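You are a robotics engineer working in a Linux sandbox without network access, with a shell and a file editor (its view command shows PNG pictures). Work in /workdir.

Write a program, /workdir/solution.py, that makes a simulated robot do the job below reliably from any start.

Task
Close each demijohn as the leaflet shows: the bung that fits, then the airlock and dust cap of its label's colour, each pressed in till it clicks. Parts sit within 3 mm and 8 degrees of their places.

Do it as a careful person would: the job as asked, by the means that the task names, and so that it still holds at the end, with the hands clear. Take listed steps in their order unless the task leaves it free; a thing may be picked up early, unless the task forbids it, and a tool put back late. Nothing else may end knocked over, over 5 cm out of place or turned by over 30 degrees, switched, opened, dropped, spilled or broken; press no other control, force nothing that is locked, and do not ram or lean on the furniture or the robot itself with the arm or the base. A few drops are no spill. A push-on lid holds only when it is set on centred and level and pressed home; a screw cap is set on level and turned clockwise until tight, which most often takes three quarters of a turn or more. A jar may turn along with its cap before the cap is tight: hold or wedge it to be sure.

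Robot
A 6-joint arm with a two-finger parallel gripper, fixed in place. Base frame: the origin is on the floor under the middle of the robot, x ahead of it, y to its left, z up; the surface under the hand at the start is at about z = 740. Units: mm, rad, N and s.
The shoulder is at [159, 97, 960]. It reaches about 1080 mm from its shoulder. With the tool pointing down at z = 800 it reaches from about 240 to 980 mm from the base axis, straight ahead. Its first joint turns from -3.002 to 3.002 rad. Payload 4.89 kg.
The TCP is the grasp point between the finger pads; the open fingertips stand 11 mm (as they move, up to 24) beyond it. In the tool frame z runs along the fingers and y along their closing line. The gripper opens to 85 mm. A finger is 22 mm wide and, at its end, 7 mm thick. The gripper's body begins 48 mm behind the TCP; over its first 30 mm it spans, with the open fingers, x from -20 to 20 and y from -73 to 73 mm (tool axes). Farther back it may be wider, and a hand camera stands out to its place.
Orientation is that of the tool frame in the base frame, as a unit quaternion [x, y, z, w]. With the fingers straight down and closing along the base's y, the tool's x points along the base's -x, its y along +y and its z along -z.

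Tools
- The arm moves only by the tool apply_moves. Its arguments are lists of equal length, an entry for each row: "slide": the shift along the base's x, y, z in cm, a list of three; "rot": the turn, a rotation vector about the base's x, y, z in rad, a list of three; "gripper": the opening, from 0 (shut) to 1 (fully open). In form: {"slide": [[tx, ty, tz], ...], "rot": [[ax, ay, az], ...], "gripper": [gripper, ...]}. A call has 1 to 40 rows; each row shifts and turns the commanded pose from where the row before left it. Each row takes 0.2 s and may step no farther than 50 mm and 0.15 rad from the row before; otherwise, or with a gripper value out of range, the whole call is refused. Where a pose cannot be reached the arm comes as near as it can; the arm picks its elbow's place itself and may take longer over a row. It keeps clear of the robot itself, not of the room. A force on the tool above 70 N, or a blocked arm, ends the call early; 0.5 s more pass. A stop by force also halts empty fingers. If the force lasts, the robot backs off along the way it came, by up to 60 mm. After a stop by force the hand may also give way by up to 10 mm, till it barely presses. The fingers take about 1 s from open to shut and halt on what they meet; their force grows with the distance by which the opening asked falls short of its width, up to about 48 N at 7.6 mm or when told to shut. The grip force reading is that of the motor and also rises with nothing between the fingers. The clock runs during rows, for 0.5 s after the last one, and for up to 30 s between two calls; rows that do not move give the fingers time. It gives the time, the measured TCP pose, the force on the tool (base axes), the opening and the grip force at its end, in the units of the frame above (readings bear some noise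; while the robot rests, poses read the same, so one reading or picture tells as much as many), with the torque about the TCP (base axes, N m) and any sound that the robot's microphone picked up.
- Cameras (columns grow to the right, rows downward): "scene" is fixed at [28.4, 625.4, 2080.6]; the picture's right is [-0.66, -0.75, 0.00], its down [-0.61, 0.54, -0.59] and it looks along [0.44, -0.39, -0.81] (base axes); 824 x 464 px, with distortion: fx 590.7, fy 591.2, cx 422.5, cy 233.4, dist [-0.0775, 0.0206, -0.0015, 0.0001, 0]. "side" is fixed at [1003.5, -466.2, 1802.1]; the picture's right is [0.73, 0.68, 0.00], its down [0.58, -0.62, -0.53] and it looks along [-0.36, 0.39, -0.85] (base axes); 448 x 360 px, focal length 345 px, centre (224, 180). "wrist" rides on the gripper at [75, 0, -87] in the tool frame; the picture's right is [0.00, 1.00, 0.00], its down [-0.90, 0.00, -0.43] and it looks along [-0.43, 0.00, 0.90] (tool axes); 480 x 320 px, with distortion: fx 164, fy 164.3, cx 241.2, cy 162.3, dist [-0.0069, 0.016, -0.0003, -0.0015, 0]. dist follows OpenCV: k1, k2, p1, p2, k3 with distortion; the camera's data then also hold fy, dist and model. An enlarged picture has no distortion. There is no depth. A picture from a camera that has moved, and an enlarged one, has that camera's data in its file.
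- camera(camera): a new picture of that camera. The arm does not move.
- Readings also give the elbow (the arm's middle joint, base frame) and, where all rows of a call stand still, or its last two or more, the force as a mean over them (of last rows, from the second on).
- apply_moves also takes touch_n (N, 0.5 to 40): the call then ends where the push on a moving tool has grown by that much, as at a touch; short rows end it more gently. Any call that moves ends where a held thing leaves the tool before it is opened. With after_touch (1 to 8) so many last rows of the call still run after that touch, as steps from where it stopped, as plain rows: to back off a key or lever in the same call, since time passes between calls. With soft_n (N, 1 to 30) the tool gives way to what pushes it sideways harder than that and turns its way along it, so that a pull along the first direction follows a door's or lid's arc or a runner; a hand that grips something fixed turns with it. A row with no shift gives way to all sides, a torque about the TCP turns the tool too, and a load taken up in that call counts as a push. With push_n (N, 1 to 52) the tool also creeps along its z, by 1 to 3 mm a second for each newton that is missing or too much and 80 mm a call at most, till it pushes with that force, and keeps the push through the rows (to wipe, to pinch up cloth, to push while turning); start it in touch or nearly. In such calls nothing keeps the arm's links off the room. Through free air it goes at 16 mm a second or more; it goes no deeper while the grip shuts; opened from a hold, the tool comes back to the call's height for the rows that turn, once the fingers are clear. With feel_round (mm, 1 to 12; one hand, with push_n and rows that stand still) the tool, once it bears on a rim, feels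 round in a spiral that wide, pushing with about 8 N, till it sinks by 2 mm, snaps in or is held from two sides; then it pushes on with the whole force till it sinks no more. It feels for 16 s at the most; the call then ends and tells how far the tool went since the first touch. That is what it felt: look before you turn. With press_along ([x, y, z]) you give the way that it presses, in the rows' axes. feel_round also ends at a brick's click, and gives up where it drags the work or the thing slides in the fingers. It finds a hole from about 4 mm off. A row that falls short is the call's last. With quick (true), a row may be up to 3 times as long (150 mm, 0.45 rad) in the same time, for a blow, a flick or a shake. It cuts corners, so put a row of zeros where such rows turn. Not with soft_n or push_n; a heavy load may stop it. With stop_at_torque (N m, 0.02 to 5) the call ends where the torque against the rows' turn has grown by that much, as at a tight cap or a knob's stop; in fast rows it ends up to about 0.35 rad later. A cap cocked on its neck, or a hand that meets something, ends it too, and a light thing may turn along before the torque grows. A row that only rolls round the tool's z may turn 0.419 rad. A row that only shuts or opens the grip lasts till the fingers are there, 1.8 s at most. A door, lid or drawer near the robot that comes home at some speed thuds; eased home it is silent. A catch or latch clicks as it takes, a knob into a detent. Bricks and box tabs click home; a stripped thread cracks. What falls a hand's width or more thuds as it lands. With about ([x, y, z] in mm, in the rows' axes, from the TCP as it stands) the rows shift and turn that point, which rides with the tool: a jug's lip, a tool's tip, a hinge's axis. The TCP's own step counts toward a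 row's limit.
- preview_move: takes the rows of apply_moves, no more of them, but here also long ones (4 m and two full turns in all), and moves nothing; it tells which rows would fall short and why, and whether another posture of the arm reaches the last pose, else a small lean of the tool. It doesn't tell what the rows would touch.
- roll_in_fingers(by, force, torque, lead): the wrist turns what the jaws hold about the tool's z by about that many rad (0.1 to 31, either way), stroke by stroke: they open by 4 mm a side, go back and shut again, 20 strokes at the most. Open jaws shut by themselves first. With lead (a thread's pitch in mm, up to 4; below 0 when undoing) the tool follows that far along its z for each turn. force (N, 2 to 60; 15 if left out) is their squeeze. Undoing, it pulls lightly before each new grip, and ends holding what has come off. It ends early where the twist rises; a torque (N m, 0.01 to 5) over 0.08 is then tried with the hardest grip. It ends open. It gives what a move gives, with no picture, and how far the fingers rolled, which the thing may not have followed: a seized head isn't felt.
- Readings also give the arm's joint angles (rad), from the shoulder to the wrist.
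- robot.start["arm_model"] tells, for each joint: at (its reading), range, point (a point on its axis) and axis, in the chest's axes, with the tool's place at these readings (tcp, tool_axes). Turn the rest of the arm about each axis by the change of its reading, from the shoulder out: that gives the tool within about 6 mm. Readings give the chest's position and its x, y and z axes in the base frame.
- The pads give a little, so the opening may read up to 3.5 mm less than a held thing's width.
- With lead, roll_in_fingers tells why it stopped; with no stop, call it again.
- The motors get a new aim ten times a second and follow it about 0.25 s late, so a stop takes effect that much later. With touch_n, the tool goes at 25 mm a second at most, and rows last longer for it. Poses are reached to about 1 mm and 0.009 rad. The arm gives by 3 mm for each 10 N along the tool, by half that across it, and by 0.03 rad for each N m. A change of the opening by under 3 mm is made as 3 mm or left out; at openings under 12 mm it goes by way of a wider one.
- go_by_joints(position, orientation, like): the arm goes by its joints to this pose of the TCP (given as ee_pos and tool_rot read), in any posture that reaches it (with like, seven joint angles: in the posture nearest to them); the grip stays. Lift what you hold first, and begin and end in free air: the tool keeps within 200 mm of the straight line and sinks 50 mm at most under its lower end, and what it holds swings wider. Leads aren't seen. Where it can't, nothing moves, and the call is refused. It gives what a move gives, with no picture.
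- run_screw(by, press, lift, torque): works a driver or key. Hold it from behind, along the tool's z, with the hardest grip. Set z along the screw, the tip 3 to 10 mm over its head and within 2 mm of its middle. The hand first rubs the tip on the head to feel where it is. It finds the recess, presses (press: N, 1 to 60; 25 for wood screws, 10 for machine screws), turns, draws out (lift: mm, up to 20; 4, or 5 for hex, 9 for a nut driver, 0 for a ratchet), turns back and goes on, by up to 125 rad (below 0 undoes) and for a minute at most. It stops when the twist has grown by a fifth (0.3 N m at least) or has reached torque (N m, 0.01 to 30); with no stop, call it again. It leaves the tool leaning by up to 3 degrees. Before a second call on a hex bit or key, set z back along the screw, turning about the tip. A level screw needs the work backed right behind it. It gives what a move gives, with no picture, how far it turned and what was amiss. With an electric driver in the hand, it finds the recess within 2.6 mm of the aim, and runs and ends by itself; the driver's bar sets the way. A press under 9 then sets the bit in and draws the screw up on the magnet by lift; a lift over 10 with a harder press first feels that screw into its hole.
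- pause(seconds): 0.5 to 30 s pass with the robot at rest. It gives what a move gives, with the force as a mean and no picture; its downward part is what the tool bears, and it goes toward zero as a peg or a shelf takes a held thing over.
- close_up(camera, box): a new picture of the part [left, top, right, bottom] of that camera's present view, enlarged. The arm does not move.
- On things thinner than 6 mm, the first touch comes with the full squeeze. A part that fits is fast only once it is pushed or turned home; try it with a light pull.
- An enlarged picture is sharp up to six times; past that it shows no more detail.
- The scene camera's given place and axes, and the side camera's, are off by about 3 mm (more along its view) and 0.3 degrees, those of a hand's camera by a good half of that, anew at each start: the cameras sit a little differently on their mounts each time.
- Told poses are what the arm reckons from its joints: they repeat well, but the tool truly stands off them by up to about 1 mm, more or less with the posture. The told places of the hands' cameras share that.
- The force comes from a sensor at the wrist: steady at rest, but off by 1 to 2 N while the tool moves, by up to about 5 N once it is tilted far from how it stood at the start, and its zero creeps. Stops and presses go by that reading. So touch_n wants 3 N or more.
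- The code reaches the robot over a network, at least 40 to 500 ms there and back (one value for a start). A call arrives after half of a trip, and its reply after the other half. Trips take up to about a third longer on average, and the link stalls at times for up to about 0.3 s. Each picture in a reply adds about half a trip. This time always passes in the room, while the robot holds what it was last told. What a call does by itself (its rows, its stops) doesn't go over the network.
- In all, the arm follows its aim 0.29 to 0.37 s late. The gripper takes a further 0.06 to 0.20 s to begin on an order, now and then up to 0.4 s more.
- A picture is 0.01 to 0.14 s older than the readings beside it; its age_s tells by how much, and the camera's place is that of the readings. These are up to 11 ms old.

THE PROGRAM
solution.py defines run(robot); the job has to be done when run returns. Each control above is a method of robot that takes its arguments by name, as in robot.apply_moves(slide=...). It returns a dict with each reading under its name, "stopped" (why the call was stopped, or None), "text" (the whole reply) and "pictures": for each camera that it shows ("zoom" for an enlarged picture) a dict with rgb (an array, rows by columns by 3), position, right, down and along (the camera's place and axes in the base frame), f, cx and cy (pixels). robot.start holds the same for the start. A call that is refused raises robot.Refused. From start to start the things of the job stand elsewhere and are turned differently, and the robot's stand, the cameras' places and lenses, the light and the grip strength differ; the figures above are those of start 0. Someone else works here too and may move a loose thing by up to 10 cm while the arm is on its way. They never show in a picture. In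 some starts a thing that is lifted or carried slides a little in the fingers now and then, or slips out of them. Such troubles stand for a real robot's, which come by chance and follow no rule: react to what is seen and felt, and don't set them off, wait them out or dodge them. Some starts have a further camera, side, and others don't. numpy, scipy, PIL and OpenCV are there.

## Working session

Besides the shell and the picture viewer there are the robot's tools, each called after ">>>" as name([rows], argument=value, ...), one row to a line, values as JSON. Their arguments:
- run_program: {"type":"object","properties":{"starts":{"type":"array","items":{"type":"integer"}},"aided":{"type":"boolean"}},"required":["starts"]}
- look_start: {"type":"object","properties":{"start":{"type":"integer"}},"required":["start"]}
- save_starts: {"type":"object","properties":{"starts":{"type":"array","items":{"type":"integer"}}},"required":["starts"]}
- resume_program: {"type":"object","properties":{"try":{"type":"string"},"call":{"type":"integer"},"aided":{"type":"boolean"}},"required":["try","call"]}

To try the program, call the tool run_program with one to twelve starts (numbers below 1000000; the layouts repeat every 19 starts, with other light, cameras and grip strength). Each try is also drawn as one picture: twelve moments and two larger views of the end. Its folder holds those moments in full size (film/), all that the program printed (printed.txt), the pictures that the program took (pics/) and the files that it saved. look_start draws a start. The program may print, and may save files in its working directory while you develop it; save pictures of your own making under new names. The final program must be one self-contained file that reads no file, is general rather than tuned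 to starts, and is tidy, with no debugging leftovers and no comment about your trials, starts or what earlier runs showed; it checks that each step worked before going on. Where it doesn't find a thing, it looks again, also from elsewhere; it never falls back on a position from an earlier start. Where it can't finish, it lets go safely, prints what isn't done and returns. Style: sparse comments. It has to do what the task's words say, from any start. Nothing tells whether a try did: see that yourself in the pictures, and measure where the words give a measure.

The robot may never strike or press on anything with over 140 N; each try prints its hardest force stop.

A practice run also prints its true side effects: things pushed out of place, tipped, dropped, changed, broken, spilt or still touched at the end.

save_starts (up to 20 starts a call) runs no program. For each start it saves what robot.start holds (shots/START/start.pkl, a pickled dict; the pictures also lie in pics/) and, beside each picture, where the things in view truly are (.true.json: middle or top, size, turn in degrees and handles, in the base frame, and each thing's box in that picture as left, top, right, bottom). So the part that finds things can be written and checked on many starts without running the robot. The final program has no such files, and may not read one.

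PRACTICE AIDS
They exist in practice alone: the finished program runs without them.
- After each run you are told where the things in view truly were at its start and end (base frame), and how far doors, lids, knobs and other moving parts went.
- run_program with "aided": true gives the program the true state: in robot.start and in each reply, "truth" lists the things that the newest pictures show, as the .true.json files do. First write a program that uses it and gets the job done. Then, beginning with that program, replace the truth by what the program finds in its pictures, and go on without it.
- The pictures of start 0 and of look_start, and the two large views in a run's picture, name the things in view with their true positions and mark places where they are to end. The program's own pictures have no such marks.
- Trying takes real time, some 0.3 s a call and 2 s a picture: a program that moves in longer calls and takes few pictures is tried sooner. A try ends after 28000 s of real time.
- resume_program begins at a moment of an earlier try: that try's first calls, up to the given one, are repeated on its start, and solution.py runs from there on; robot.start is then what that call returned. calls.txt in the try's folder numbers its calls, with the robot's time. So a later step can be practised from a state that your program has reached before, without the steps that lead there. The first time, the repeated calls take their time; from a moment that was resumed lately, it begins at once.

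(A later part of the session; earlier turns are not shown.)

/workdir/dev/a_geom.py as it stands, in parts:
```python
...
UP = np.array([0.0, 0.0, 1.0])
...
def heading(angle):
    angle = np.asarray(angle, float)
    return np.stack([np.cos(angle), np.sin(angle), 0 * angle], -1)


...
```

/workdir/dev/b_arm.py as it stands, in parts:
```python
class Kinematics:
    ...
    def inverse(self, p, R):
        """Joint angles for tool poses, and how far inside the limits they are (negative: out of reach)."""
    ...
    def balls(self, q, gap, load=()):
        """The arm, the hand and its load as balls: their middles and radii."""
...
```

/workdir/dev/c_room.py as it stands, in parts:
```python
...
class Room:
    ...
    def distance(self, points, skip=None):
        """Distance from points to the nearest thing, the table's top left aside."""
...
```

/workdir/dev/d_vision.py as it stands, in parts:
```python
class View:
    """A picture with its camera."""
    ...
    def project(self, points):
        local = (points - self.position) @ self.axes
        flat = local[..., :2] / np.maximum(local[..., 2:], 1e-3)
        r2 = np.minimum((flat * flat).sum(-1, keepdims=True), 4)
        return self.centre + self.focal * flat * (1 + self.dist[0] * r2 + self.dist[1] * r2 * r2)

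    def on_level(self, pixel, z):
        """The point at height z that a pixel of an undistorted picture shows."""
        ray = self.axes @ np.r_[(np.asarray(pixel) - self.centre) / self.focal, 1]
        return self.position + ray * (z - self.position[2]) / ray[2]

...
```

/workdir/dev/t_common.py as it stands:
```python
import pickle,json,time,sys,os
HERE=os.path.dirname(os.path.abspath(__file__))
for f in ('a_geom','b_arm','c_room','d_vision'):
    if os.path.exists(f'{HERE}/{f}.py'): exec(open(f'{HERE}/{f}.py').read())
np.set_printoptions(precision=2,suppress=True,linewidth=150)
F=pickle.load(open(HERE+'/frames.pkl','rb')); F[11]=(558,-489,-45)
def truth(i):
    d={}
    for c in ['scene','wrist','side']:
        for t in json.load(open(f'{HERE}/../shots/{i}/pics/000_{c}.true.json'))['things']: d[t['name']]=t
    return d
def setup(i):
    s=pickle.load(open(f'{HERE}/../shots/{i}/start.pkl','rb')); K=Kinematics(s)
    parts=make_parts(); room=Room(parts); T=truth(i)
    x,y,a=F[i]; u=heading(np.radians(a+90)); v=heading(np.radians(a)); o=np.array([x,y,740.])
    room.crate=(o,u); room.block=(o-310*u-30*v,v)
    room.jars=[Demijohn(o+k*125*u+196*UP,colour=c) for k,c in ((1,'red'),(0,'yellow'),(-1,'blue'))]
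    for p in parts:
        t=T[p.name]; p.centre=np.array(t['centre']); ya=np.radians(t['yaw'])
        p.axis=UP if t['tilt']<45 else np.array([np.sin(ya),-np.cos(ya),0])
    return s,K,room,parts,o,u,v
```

View /workdir/my/m.png

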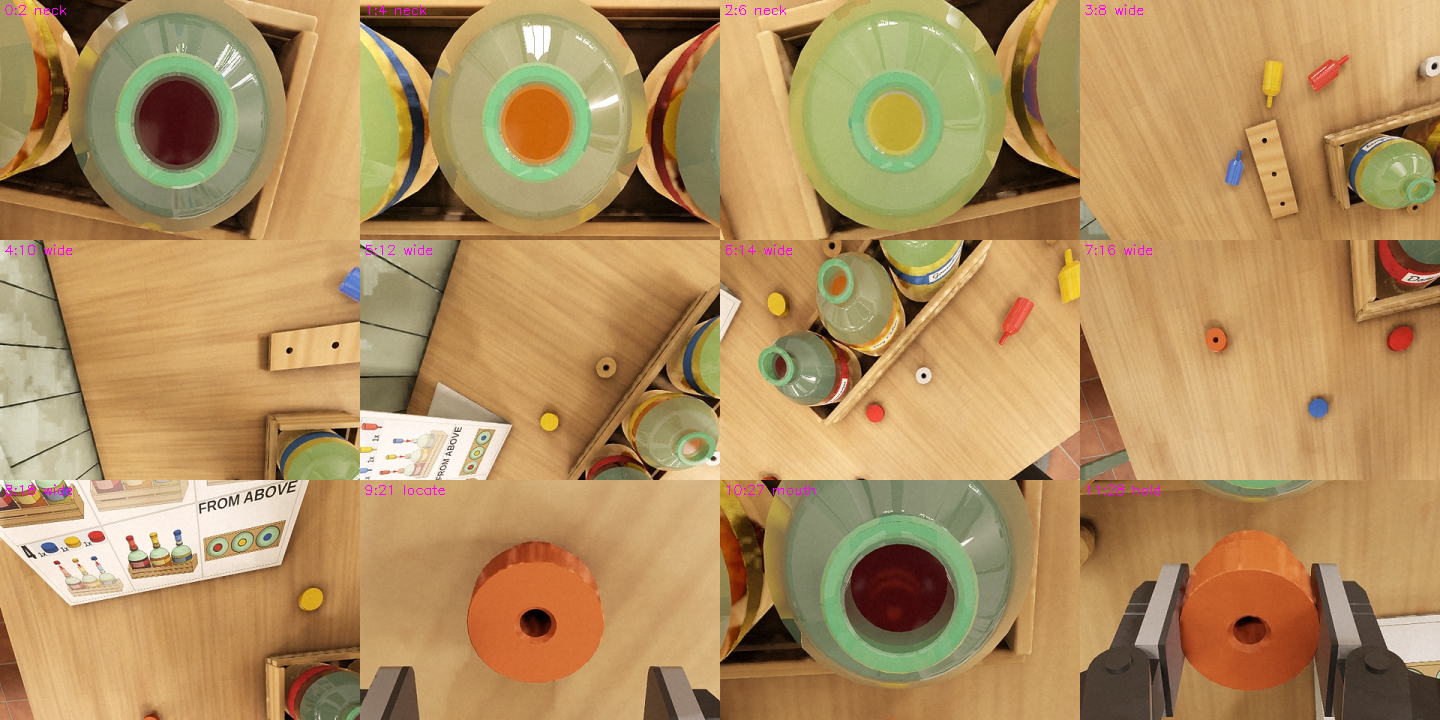

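```bash
cd /workdir/dev; cat > t_over2.py <<'EOF'
from t_common import *
def load(run):
    M=pickle.load(open(f'/workdir/runs/{run}/meta.pkl','rb'))
    for m in M: m['pic']['rgb']=cv2.imdecode(m['pic']['rgb'],1)
    return M
def draw(V,o,u,Z=1.5):
    im=cv2.resize(V.rgb[:,:,::-1],None,fx=Z,fy=Z,interpolation=cv2.INTER_CUBIC); v=np.cross(u,UP)
    def poly(P,col): cv2.polylines(im,[((V.project(P)+.5)*Z).astype('i4')],True,col,1,cv2.LINE_AA)
    for z in (0,78): poly(np.array([o+a*195*u+b*70*v+z*UP for a,b in ((1,1),(1,-1),(-1,-1),(-1,1))]),(255,0,255))
    a=heading(np.arange(40)*np.pi/20)
    for k in (1,):
        for z,r,col in ((70,55,(255,255,0)),(105,55,(255,255,0)),(135,55,(0,255,255)),(196,23,(0,0,255))): poly(o+k*125*u+z*UP+r*a,col)
    return im
T=[]
for f in ('002_start15/leaf.pkl',):
    pass
V=View(pickle.load(open('/workdir/runs/005_start16/cap_done_scene.pkl','rb'))['pictures']['zoom'])
V2=View(pickle.load(open('/workdir/runs/002_start15/carrier.pkl','rb'))['pictures']['zoom'])
o=np.array([668.,-385,740]); 
im=draw(V2,o,heading(np.radians(45)))[:,250:970]; T.append(cv2.resize(im,(720,690))[150:630])
V3=View(pickle.load(open('/workdir/runs/003_start16/w_airlock.pkl','rb'))['pictures']['wrist'])
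T.append(draw(V3,np.array([695.,0,740]),heading(np.pi/2)))
M=load('006_start14')
for i in (6,24):
    T.append(draw(View(M[i]['pic']),np.array([456.,-597,740]),heading(np.radians(45))))
print(M[24]['p'],Rotation.from_quat(M[24]['quat']).as_matrix())
cv2.imwrite('../my/m.png',np.vstack([np.hstack(T[:2]),np.hstack(T[2:])]))
EOF
python3 t_over2.py
```

```text
[665.1, -564.1, 820.2] [[ 0.93 -0.26 -0.24]
 [-0.25 -0.97  0.07]
 [-0.25 -0.   -0.97]]
```

View /workdir/my/m.png

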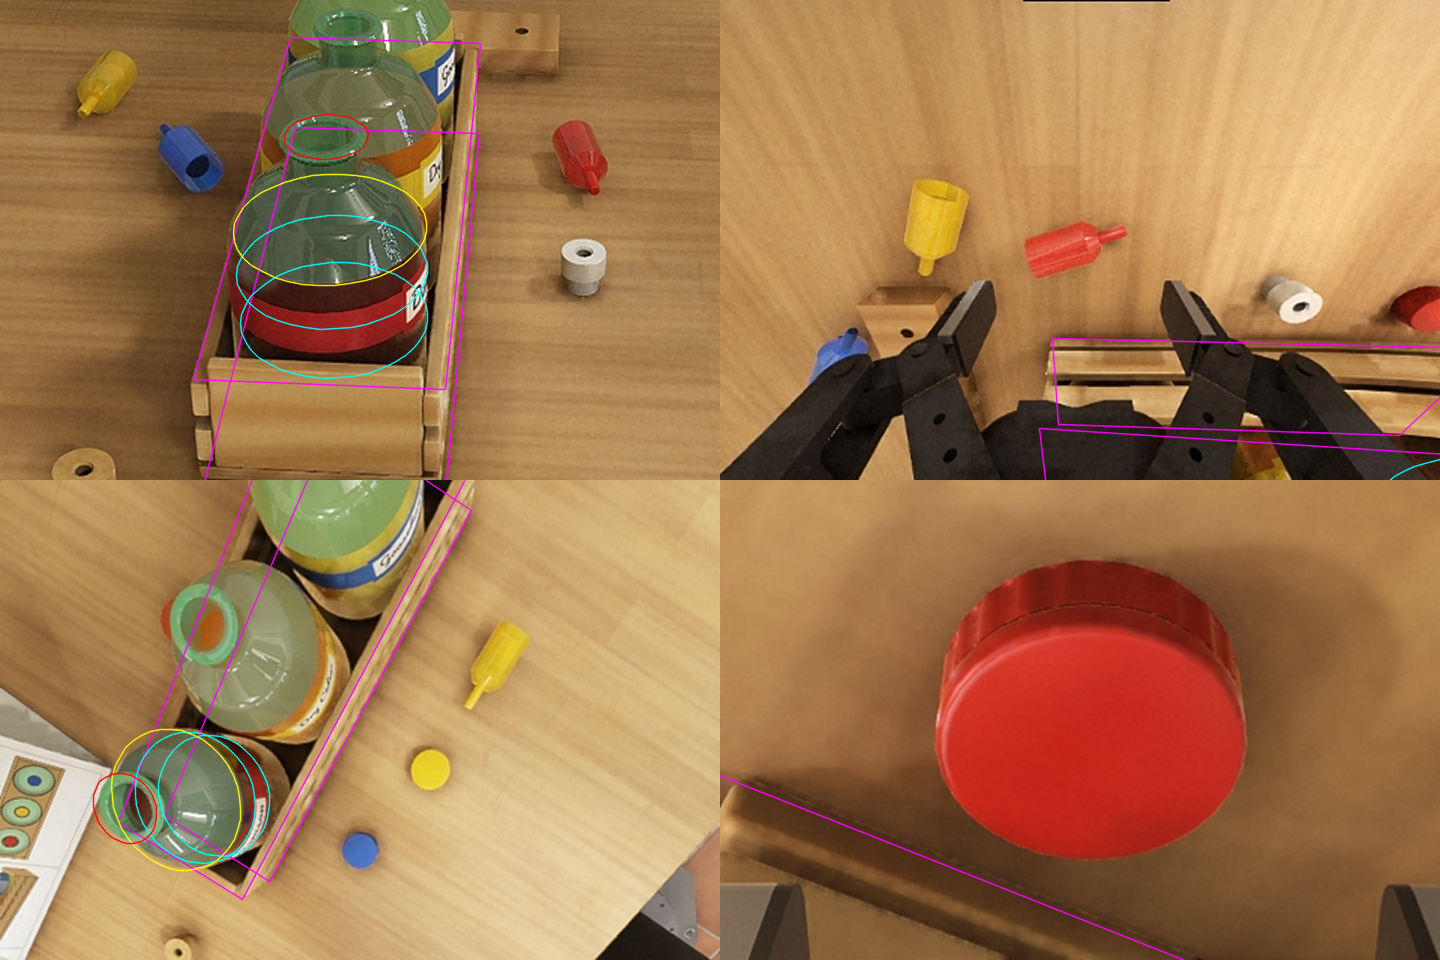

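```bash
cd /workdir/dev; cat >> t_common.py <<'EOF'
def load(run):
    M=pickle.load(open(f'/workdir/runs/{run}/meta.pkl','rb'))
    for m in M:
        m['pic']['rgb']=cv2.imdecode(m['pic']['rgb'],1); m['R']=Rotation.from_quat(m['quat']).as_matrix(); m['p']=np.array(m['p'])
    return M
def truth_pose(t):
    y,k=np.radians(t['yaw']),np.radians(t['tilt'])
    return np.array(t['centre']),np.array([np.sin(y)*np.sin(k),-np.cos(y)*np.sin(k),np.cos(k)])
def montage(ims,cols,name='m'):
    ims=list(ims)
    while len(ims)%cols: ims.append(ims[0]*0)
    cv2.imwrite(f'/workdir/my/{name}.png',np.vstack([np.hstack(ims[i:i+cols]) for i in range(0,len(ims),cols)]))
EOF
cat > t3.py <<'EOF'
from t_common import *
F[14]=(456,-597,-45)
s,K,room,parts,o,u,v=setup(14); M=load('006_start14')
c=View(s['pictures']['scene'])
for px in [(353,252),(218,380)]:
    P=c.on_level(px,742); print('leaflet foot uv',(P-o)@u,(P-o)@v)
m=M[24]; p=m['p']+55*m['R'][:,2]; q,_=K.inverse(p,m['R']); B,r=K.balls(q,51.5)
for j in room.jars: j.stack=64
room.parts=[]
d=room.distance(B)-r
for i in np.argsort(d)[:6]: print(d[i].round(1),r[i],m['R'].T@(B[i]-p),'uvz',(B[i]-o)@u,(B[i]-o)@v,B[i,2]-740)
print('cam',[( (B[i]-o)@u,(B[i]-o)@v,B[i,2]-740) for i in (8,)])
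EOF
python3 t3.py; ls ../runs/006_start14/film; sed -n 146,168p ../runs/006_start14/calls.txt | tr '\n' ';'
```

```text
leaflet foot uv 177.95792766731253 144.70148744493824
leaflet foot uv 582.8931122606685 170.72576014690662
1.1 42.0 [-196.89   17.76 -228.09] uvz 82.06260232550665 6.459834723207256 297.35288015353444
2.4 42.0 [-175.27   32.25 -225.8 ] uvz 79.71086427526174 31.328080674590144 289.6706745980864
3.1 42.0 [-135.9    20.99 -228.12] uvz 108.82389526571151 59.171884079435195 281.9884690426386
5.5 42.0 [-118.05   -4.92 -232.75] uvz 140.48521139351044 62.166028580182875 281.9884690426386
8.4 42.0 [-218.52    3.26 -230.37] uvz 84.4143403757514 -18.40841122817563 305.0350857089825
10.7 21.0 [ -0.   -40.6  -37.42] uvz 204.05854841219943 100.41896963177071 63.224391916571335
cam [(np.float64(215.4135542198873), np.float64(201.22618575894617), np.float64(102.58976273527571))]
00_0s.png
01_28s.png
02_54s.png
03_79s.png
04_113s.png
05_134s.png
06_167s.png
07_198s.png
08_254s.png
09_319s.png
10_374s.png
11_464s.png
146 304.5 s close_up;147 305.9 s apply_moves;148 307.7 s apply_moves;149 309.3 s apply_moves;150 311.4 s apply_moves;151 311.5 s close_up;152 312.9 s apply_moves;153 315.3 s apply_moves;154 317.0 s apply_moves;155 319.2 s apply_moves;156 319.2 s close_up;157 320.7 s apply_moves;158 323.2 s apply_moves;159 324.9 s apply_moves;160 327.1 s apply_moves;161 327.2 s close_up;162 328.6 s apply_moves;163 331.3 s apply_moves;164 333.1 s apply_moves;165 335.2 s apply_moves;166 335.3 s close_up;167 336.7 s apply_moves;168 339.7 s apply_moves;
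```

```bash
cd /workdir; ls; ls dev runs; wc -l dev/*.py
```

```text
dev
my
pics
runs
shots
solution.py
start0
dev:
a_geom.py
b_arm.py
c_room.py
d_vision.py
e1.py
e2.py
e3.py
e_job.py
frames.pkl
m1.py
m2.py
mont.py
show.py
t3.py
t_common.py
t_over.py
t_over2.py
t_plan.py
t_plan2.py
x_lib.py
z_aided.py

runs:
002_start15
003_start16
004_start16
005_start16
006_start14
006_start16
   98 dev/a_geom.py
  152 dev/b_arm.py
  189 dev/c_room.py
   56 dev/d_vision.py
   19 dev/e1.py
   39 dev/e2.py
   62 dev/e3.py
  247 dev/e_job.py
   10 dev/m1.py
   46 dev/m2.py
   13 dev/mont.py
   17 dev/show.py
   12 dev/t3.py
   33 dev/t_common.py
   17 dev/t_over.py
   27 dev/t_over2.py
   35 dev/t_plan.py
   12 dev/t_plan2.py
   55 dev/x_lib.py
   88 dev/z_aided.py
 1227 total
```

```bash
cd /workdir/dev; cat a_geom.py b_arm.py
```

```text
"""Close three demijohns: first the bungs, then the airlocks, then the dust caps.

Lengths are in mm. Every part is a solid of revolution; its pose is its middle and its axis,
which points from the end that goes in first to the top.
"""
import itertools
from dataclasses import dataclass

import cv2
import numpy as np
from scipy import ndimage
from scipy.spatial.transform import Rotation

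UP = np.array([0.0, 0.0, 1.0])
TOOL_DOWN = np.diag([-1.0, 1.0, -1.0])
FULL_GAP = 85.0
FINGER_HALF_WIDTH = 11.0
FINGER_THICKNESS = 7.0
TABLE_Z = 740.0
NECK_HEIGHT = 196.0
NECK_PITCH = 125.0
CRATE_HALF = np.array([195.0, 70.0])
CRATE_HEIGHT = 78.0
BLOCK_HALF = np.array([100.0, 30.0])
BLOCK_HEIGHT = 24.0
BLOCK_PITCH = 70.0


class Trouble(Exception):
    """A step did not work; the caller may try it again."""


@dataclass(eq=False)
class Part:
    name: str
    kind: str
    colour: str
    outline: tuple      # (station along the axis, radius) from the lower end to the top
    grip_at: float      # station where the pads take it
    bare_to: float      # the fingers have to stay above this station while it goes in
    sinks: float        # how far its lower end goes below the rim that takes it
    centre: np.ndarray = None
    axis: np.ndarray = None
    home: bool = False

    @property
    def half(self):
        return self.outline[-1][0]

    @property
    def radius(self):
        return max(r for _, r in self.outline)


def make_parts():
    parts = []
    for name, colour, head, plug in (("rubber", "orange", 19.75, 15.8), ("cork", "tan", 17.25, 13.0),
                                     ("silicone", "white", 14.5, 10.5)):
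        outline = ((-15, plug - 1.5), (-12, plug), (1, plug), (1, head), (15, head))
        parts.append(Part(f"{name} bung", "bung", colour, outline, 8, -5, 16))
    for colour in ("red", "yellow", "blue"):
        outline = ((-35, 3.8), (-15, 3.8), (-15, 9.5), (-7, 16), (35, 16))
        parts.append(Part(f"{colour} airlock", "airlock", colour, outline, 15, -10, 20))
        parts.append(Part(f"{colour} dust cap", "cap", colour, ((-7, 18.75), (7, 18.75)), 3, -30, 9))
    return parts


def unit(v):
    v = np.asarray(v, float)
    return v / np.maximum(np.linalg.norm(v, axis=-1, keepdims=True), 1e-9)


def turn(vector):
    return Rotation.from_rotvec(vector).as_matrix()


def heading(angle):
    angle = np.asarray(angle, float)
    return np.stack([np.cos(angle), np.sin(angle), 0 * angle], -1)


def across(axis):
    """Two unit vectors square to the axis; the first one is level."""
    first = unit(np.cross(UP, axis)) if abs(axis[2]) < 0.999 else np.array([1.0, 0.0, 0.0])
    second = unit(np.cross(axis, first))
    return np.cross(second, axis), second


def swing(a, b):
    """The smallest turn that takes direction a to direction b."""
    return Rotation.align_vectors([b], [a])[0].as_matrix()


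def tip_depth(gap):
    """How far the fingertips stand beyond the TCP at this opening."""
    return np.sqrt(57.0 ** 2 - (gap / 2 - 5.5) ** 2) - 32.7


class Kinematics:
    """Closed-form model of the arm, in the posture that it starts in (elbow up)."""

    def __init__(self, start):
        model = start["arm_model"]
        point = np.array(model["point"], float)
        side, wrist_axis, tool_axis = (np.array(model["axis"][i]) for i in (1, 5, 6))

        def in_plane(v):
            return np.linalg.norm(v - (v @ side) * side)

        self.base = point[0] + start["chest position"]
        self.upper = in_plane(point[3] - point[1])
        self.fore = in_plane(point[4] - point[3])
        self.offsets = [(point[i] - point[0]) @ side for i in (1, 4, 5)]
        self.wrist = abs((point[6] - point[5]) @ wrist_axis)
        self.hand = (np.array(model["tcp"]) - point[5]) @ tool_axis
        self.limits = np.delete(np.array(model["range"], float), 2, axis=0) + [0.06, -0.06]
        self.limits[2, 0] = 0.25
        self.limits[4] = [0.4, np.pi - 0.4]

    def inverse(self, p, R):
        """Joint angles for tool poses, and how far inside the limits they are (negative: out of reach)."""
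        x, z = R[..., 0], R[..., 2]
        w = p - self.base - self.hand * z
        reach = np.maximum(np.hypot(w[..., 0], w[..., 1]), self.offsets[2] + 1)
        q1 = np.arctan2(w[..., 1], w[..., 0]) - np.arcsin(self.offsets[2] / reach)
        out, side = heading(q1), heading(q1 + np.pi / 2)
        q5 = np.arccos(np.clip((z * side).sum(-1), -1, 1))
        pitch = np.arctan2(-(z * out).sum(-1), -z[..., 2])
        link = np.cos(pitch)[..., None] * out - np.sin(pitch)[..., None] * UP
        q6 = np.arctan2((R[..., 1] * link).sum(-1), -(x * link).sum(-1))
        w = w - self.wrist * link
        r, h = (w * out).sum(-1), w[..., 2]
        bend = (r * r + h * h - self.upper ** 2 - self.fore ** 2) / (2 * self.upper * self.fore)
        q3 = np.arccos(np.clip(bend, -1, 1))
        q2 = np.arctan2(r, h) - np.arctan2(self.fore * np.sin(q3), self.upper + self.fore * np.cos(q3))
        q = np.stack(np.broadcast_arrays(q1, q2, q3, q2 + q3 - pitch, q5, q6), -1)
        return q, np.minimum(q - self.limits[:, 0], self.limits[:, 1] - q).min(-1)

    def forward(self, q):
        """Tool poses, and the ends of the forearm and of the wrist's links."""
        q1, q2, q3, q4, q5, q6 = (q[..., i, None] for i in range(6))
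        out, side = heading(q[..., 0]), heading(q[..., 0] + np.pi / 2)

        def leaning(angle):
            return np.sin(angle) * out + np.cos(angle) * UP

        elbow = self.base + self.upper * leaning(q2) + self.offsets[1] * side
        wrist1 = elbow + self.fore * leaning(q2 + q3)
        wrist2 = wrist1 + (self.offsets[2] - self.offsets[1]) * side
        link = leaning(q2 + q3 - q4 + np.pi / 2)
        z = side * np.cos(q5) - leaning(q2 + q3 - q4) * np.sin(q5)
        x = -link * np.cos(q6) - np.cross(z, link) * np.sin(q6)
        wrist3 = wrist2 + self.wrist * link
        links = ((elbow, wrist1, 16), (wrist1 - 32 * side, wrist2, 6), (wrist2 - 32 * link, wrist3, 5))
        return wrist3 + self.hand * z, np.stack([x, np.cross(z, x), z], -1), links

    def balls(self, q, gap, load=()):
        """The arm, the hand and its load as balls: their middles and radii."""
        p, R, links = self.forward(q)
        tip = tip_depth(gap)
        hand = [(0, 0, -z, 42) for z in np.linspace(108, self.hand + 32, 7)]
        hand += [(0, 0, -72, 24), (80, 0, -99, 24), (55, 0, -120, 15), (-38, 0, -105, 27), (-38, 0, -130, 27), *load]
        for s in (-1, 1):
            hand += [(x, s * (gap / 2 + 3.5), tip - z, 5.5) for x in (-6.5, 6.5) for z in (4, 14, 24)]
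            hand += [(0, s * (gap / 2 + 10), tip - 36, 14), (0, s * (gap * 0.4 + 20), tip - 58, 21),
                     (0, s * 46, -80, 24)]
        hand = np.array(hand, float)
        middles = [p[..., None, :] + hand[:, :3] @ np.swapaxes(R, -1, -2)]
        for a, b, count in links:
            middles.append(a[..., None, :] + np.linspace(0, 1, count)[:, None] * (b - a)[..., None, :])
        middles = np.concatenate(middles, -2)
        return middles, np.r_[hand[:, 3], np.full(middles.shape[-2] - len(hand), 42.0)]


class Arm:
    """Moves the robot and keeps its latest readings."""

    def __init__(self, robot, kinematics):
        self.robot, self.model = robot, kinematics
        self.opening = FULL_GAP
        self.clicks = 0
        self.note(robot.start)

    def note(self, reply):
        self.p = np.array(reply["ee_pos"], float)
        self.R = Rotation.from_quat(reply["tool_rot"]).as_matrix()
        self.force = np.array(reply.get("mean force", reply["force"]), float)
        self.gap, self.squeeze = reply["finger_gap"], reply["finger_force"]
        self.stopped = reply["stopped"]
        self.clicks += any(word in str(reply.get("heard", "")) for word in ("snap", "click"))

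    @property
    def joints(self):
        return self.model.inverse(self.p, self.R)[0]

    def rows(self, slides, turns, rest=2, **options):
        slides = np.vstack([slides, np.zeros((rest, 3))]) / 10
        turns = np.vstack([turns, np.zeros((rest, 3))])
        for i in range(0, len(slides), 40):
            chunk = slides[i:i + 40].tolist()
            self.note(self.robot.apply_moves(slide=chunk, rot=turns[i:i + 40].tolist(),
                                             gripper=[self.opening / FULL_GAP] * len(chunk), **options))
            if self.stopped:
                return False
        return True

    def follow(self, waypoints):
        """Go through joint waypoints, easing in and out at each."""
        path = [waypoints[0][None]]
        for a, b in zip(waypoints, waypoints[1:]):
            p, R, _ = self.model.forward(np.linspace(a, b, 20))
            angle = (Rotation.from_matrix(R[1:]) * Rotation.from_matrix(R[:-1]).inv()).magnitude()
            longest = max(np.linalg.norm(np.diff(p, axis=0), axis=1).max() / 42, angle.max() / 0.13) * 19
            if longest > 0.005:
                count = int(longest) + 3
                speed = np.minimum(1, np.minimum(np.arange(count) + 1, count - np.arange(count)) / 2.5)
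                speed = np.r_[speed, np.ones(1) * 0.4]
                path.append(a + (np.cumsum(speed) / speed.sum())[:, None] * (b - a))
        p, R, _ = self.model.forward(np.vstack(path))
        if len(p) < 2:
            return
        R = Rotation.from_matrix(R)
        if not self.rows(np.diff(p, axis=0), (R[1:] * R[:-1].inv()).as_rotvec()):
            raise Trouble(f"the move was stopped ({self.stopped})")
        if np.linalg.norm(self.p - p[-1]) > 8:
            raise Trouble("the arm fell short of its aim")

    def line(self, p, R=None, step=20, **options):
        """Go straight to a pose; False if something stopped the move."""
        spin = Rotation.from_matrix((self.R if R is None else R) @ self.R.T).as_rotvec()
        count = int(max(np.linalg.norm(p - self.p) / step, np.linalg.norm(spin) / 0.08)) + 1
        return self.rows(np.tile((p - self.p) / count, (count, 1)), np.tile(spin / count, (count, 1)), **options)

    def reach(self, p, R=None, within=1.5):
        """Go straight to a pose and correct till the hand is that near."""
        for _ in range(4):
            if not self.line(p, R):
                raise Trouble(f"the move was stopped ({self.stopped})")
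            if np.linalg.norm(self.p - p) < within:
                return
            R = None
        if np.linalg.norm(self.p - p) > 5:
            raise Trouble("the arm fell short of its aim")

    def fingers(self, opening):
        if opening != self.opening:
            self.opening = opening
            self.rows(np.zeros((1, 3)), np.zeros((1, 3)))
```

```bash
cd /workdir/dev; cat c_room.py d_vision.py
```

```text
@dataclass(eq=False)
class Demijohn:
    rim: np.ndarray     # middle of the neck's top
    bore: float = 0.0
    colour: str = ""
    stack: float = 0.0  # height of what has been put on it


def to_box(points, centre, along, half, height):
    """Distance to a box that stands on the table."""
    d = points - centre
    flat = np.stack([d @ along, d @ np.cross(UP, along)], -1)
    out = np.concatenate([np.abs(flat) - half, d[..., 2:] - height], -1)
    return np.linalg.norm(np.maximum(out, 0), axis=-1) + np.minimum(out.max(-1), 0)


def to_cylinder(points, centre, axis, radius, half):
    d = points - centre
    station = d @ axis
    out = np.stack([np.sqrt(np.maximum((d * d).sum(-1) - station ** 2, 0)) - radius, np.abs(station) - half], -1)
    return np.linalg.norm(np.maximum(out, 0), axis=-1) + np.minimum(out.max(-1), 0)


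class Room:
    """What is known to stand on the table."""

    CELL = 10.0

    def __init__(self, parts):
        self.parts = parts
        self.table = TABLE_Z
        self.jars = []
        self.crate = None       # middle on the table, long direction
        self.block = None
        self.corner = None
        self.free = None        # distance to the nearest unknown thing, on a grid from self.corner
        self.wood = None        # grid cells where bare table was seen

    def distance(self, points, skip=None):
        """Distance from points to the nearest thing, the table's top left aside."""
        best = np.full(points.shape[:-1], 300.0)
        if self.free is not None:
            cells = np.moveaxis((points - self.corner) / self.CELL, -1, 0)
            above = np.maximum(cells[2] - (self.free.shape[2] - 1), 0) * self.CELL
            best = np.minimum(best, np.hypot(ndimage.map_coordinates(self.free, cells, order=1, mode="nearest"), above))
        if self.crate is not None:
            best = np.minimum(best, to_box(points, *self.crate, CRATE_HALF, CRATE_HEIGHT))
        if self.block is not None:
            best = np.minimum(best, to_box(points, *self.block, BLOCK_HALF, BLOCK_HEIGHT))
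        for jar in self.jars:
            r = np.linalg.norm((points - jar.rim)[..., :2], axis=-1)
            z = points[..., 2] - jar.rim[2]
            best = np.minimum(best, np.maximum(np.maximum(r - 57, z + 20), (r + z - 5) * 0.707))
            if jar is not skip:
                best = np.minimum(best, to_cylinder(points, jar.rim + (jar.stack / 2 - 15) * UP, UP, 22, jar.stack / 2 + 15))
        for part in self.parts:
            if part is not skip and part.centre is not None and not part.home:
                best = np.minimum(best, to_cylinder(points, part.centre, part.axis, part.radius, part.half))
        return best

    def clearance(self, balls, skip=None):
        """Smallest distance from the balls to anything; fingertips and load may come down to the table."""
        middles, radii = balls
        gaps = self.distance(middles, skip) - radii
        over = np.where(radii > 20, middles[..., 2] - radii - self.table, np.inf)
        return np.minimum(gaps, over).min(-1)


@dataclass
class Hold:
    """A part's pose in the tool frame, and the opening with which the fingers pass it."""
    centre: np.ndarray
    axis: np.ndarray
    gap: float

    def balls(self, part):
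        stations = np.linspace(-1, 1, 5) * max(part.half - 8, 0)
        return [(*(self.centre + s * self.axis), min(part.radius + 1, 20)) for s in stations]


class Planner:
    """Chooses grasps, hand poses and paths that are in reach and clear of things."""

    def __init__(self, kinematics, room):
        self.arm, self.room = kinematics, room

    def rate(self, p, R, offsets, gap, skip=None):
        """Joints, clearance and reach margin of poses, the worst over some offsets from each."""
        q, margin = self.arm.inverse(p[:, None] + offsets, R[:, None])
        margin = margin.min(1)
        clear = np.full(len(p), -1.0)
        usable = margin > 0
        if usable.any():
            clear[usable] = self.room.clearance(self.arm.balls(q[usable], gap), skip).min(1)
        return q[:, 0], clear, margin

    @staticmethod
    def penalty(clear, margin):
        cost = 12 / np.maximum(clear, 0.1) + 3 * np.maximum(0.25 - margin, 0)
        return np.where((clear > 3) & (margin > 0), cost, np.inf)

    def tips_clear(self, p, R, gap):
        corner = FINGER_HALF_WIDTH * abs(R[2, 0]) + (gap / 2 + FINGER_THICKNESS) * abs(R[2, 1])
        return p[2] + tip_depth(gap - 14) * R[2, 2] - corner > self.room.table - 1

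    def grasps(self, part):
        """Ways to take the part, best first: (cost, position, orientation, hold)."""
        gap = 2 * part.radius + 14
        closed_tip = tip_depth(2 * part.radius)
        first, second = across(part.axis)
        upright = abs(part.axis[2]) > 0.7
        rolls = np.arange(0, 360, 15) if upright else -90 * np.sign(second[2]) + np.array([0, -8, 8, -16, 16, -24, 24])
        poses = []
        for roll, slant, flip in itertools.product(np.radians(rolls), np.radians(np.arange(0, 181, 7.5)), (1, -1)):
            side = np.cos(roll) * first + np.sin(roll) * second
            z = np.sin(slant) * side - np.cos(slant) * part.axis
            if z[2] > -0.65:
                continue
            y = flip * np.cross(part.axis, side)
            x = np.cross(y, z)
            grip = part.centre + (part.grip_at if part.axis[2] > -0.7 else abs(part.grip_at) * (part.kind == "bung")) * part.axis
            low = grip[2] - FINGER_HALF_WIDTH * abs(x[2]) - (gap / 2 + FINGER_THICKNESS) * abs(y[2])
            beyond = min((low - self.room.table - 2.5) / -z[2], 15)
            if np.cos(slant) > 0.1:
                beyond = min(beyond, (part.grip_at - part.bare_to - FINGER_HALF_WIDTH * np.sin(slant)) / np.cos(slant))
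            if beyond < 2.5:
                continue
            cost = np.arccos(min(-z[2], 1)) * (1.5 if upright else 0.3) + 4 * abs(y[2]) + 0.1 * max(7 - beyond, 0)
            poses.append((grip + (beyond - closed_tip) * z, np.column_stack([x, y, z]), cost))
        if not poses:
            return []
        p, R, cost = (np.array(column) for column in zip(*poses))
        offsets = -np.array([0, 25, 55])[None, :, None] * R[:, None, :, 2]
        q, clear, margin = self.rate(p, R, offsets, gap, part)
        cost = cost + self.penalty(clear, margin) + 0.1 * np.abs(q[:, 5])
        return [(cost[i], p[i], R[i], Hold(R[i].T @ (part.centre - p[i]), R[i].T @ part.axis, gap))
                for i in np.argsort(cost) if np.isfinite(cost[i])]

    def puts(self, hold, centre, axes, skip=None, near=None, lift=35):
        """The best hand pose that brings the held part to this place, along one of the axes: (cost, p, R)."""
        spins = np.radians(np.arange(0, 360, 10))
        R = np.concatenate([turn(spins[:, None] * axis) @ swing(hold.axis, axis) for axis in axes])
        p = centre - R @ hold.centre
        offsets = np.stack([0 * p, 0 * p + lift * UP, -45 * R[:, :, 2]], 1)
        q, clear, margin = self.rate(p, R, offsets, hold.gap, skip)
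        cost = self.penalty(clear, margin) + 0.3 * np.abs(q[:, 4] - np.pi / 2) + 0.1 * np.abs(q[:, 5])
        if near is not None:
            cost = cost + 0.15 * np.abs(q - near).max(1)
        best = np.argmin(cost)
        return cost[best], p[best], R[best]

    def route(self, start, goal, gap, load=(), skip=None):
        """Joint waypoints from start to goal, over what is in the way."""
        def leg(a, b):
            steps = int(np.abs(b - a).max() / 0.025) + 2
            return self.room.clearance(self.arm.balls(np.linspace(a, b, steps), gap, load), skip)

        def exits(q):
            p, R, _ = self.arm.forward(q)
            inward = -unit((p - self.arm.base) * [1, 1, 0])
            own = leg(q, q)[0]
            found = [([q], 0.0, np.inf)]
            for back, rise in itertools.product((0, 70), (50, 110, 170, 240, 320)):
                for pull in (0, 50, 110, 180):
                    way = np.array([p - back * R[:, 2], p - back * R[:, 2] + rise * UP + pull * inward])
                    joints, margin = self.arm.inverse(way, R)
                    if margin.min() > -0.02:
                        chain = [q, *joints] if back else [q, joints[1]]
                        clear = min(leg(a, b).min() for a, b in zip(chain, chain[1:]))
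                        if clear > min(own - 3, 12):
                            found.append((chain, back + rise + pull, clear))
                            break
            return found, own

        (outs, own_start), (ins, own_goal) = exits(start), exits(goal)
        best, best_clear = None, 4.0
        for (out, *_), (into, *_) in sorted(itertools.product(outs, ins), key=lambda pair: pair[0][1] + pair[1][1]):
            clear = leg(out[-1], into[-1])
            ramp = 5.0 * np.arange(len(clear))
            wanted = np.minimum(30, np.minimum(own_start - 2 + ramp, own_goal - 2 + ramp[::-1]))
            if (clear >= wanted).all():
                return out + into[::-1]
            if clear.min() > best_clear:
                best, best_clear = out + into[::-1], clear.min()
        if best is None:
            raise Trouble("there is no clear way for the arm")
        return best


class View:
    """A picture with its camera."""

    def __init__(self, picture):
        self.position = np.array(picture["position"], float)
        self.axes = np.column_stack([picture[key] for key in ("right", "down", "along")])
        self.focal = np.array([picture["f"], picture.get("fy", picture["f"])], float)
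        self.centre = np.array([picture["cx"], picture["cy"]], float)
        self.dist = np.array(picture.get("dist", np.zeros(5)), float)
        self.rgb = picture["rgb"]
        self.size = np.array(self.rgb.shape[1::-1])

    def project(self, points):
        local = (points - self.position) @ self.axes
        flat = local[..., :2] / np.maximum(local[..., 2:], 1e-3)
        r2 = np.minimum((flat * flat).sum(-1, keepdims=True), 4)
        return self.centre + self.focal * flat * (1 + self.dist[0] * r2 + self.dist[1] * r2 * r2)

    def on_level(self, pixel, z):
        """The point at height z that a pixel of an undistorted picture shows."""
        ray = self.axes @ np.r_[(np.asarray(pixel) - self.centre) / self.focal, 1]
        return self.position + ray * (z - self.position[2]) / ray[2]

    def shows(self, pixels, border=0):
        return ((pixels >= border) & (pixels <= self.size - 1 - border)).all(-1)


class Eyes:
    """Takes enlarged pictures with the hand's camera."""

    def __init__(self, robot, arm):
        self.robot, self.arm = robot, arm
        self.lens = View(robot.start["pictures"]["wrist"])
        self.mount = arm.R.T @ (self.lens.position - arm.p)
        self.mount_axes = arm.R.T @ self.lens.axes

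    def take(self, box):
        box = [int(round(edge)) for edge in box]
        return View(self.robot.close_up(camera="wrist", box=box)["pictures"]["zoom"])

    def wide(self):
        """All that the camera sees above the open fingers."""
        width, height = self.lens.size
        return self.take((0.22 * width, 4, 0.78 * width, 0.57 * height))

    def close(self, point, radius):
        """A picture that holds a ball of this radius round the point."""
        self.lens.position = self.arm.p + self.arm.R @ self.mount
        self.lens.axes = self.arm.R @ self.mount_axes
        size = self.lens.size
        ball = self.lens.project(point + radius * np.vstack([self.lens.axes.T[:2], -self.lens.axes.T[:2]]))
        half = np.clip((np.ptp(ball, axis=0) / size).max(), 1 / 6, 1) * size / 2
        middle = np.clip(ball.mean(0), half, size - half)
        return self.take(np.r_[middle - half, middle + half])
```

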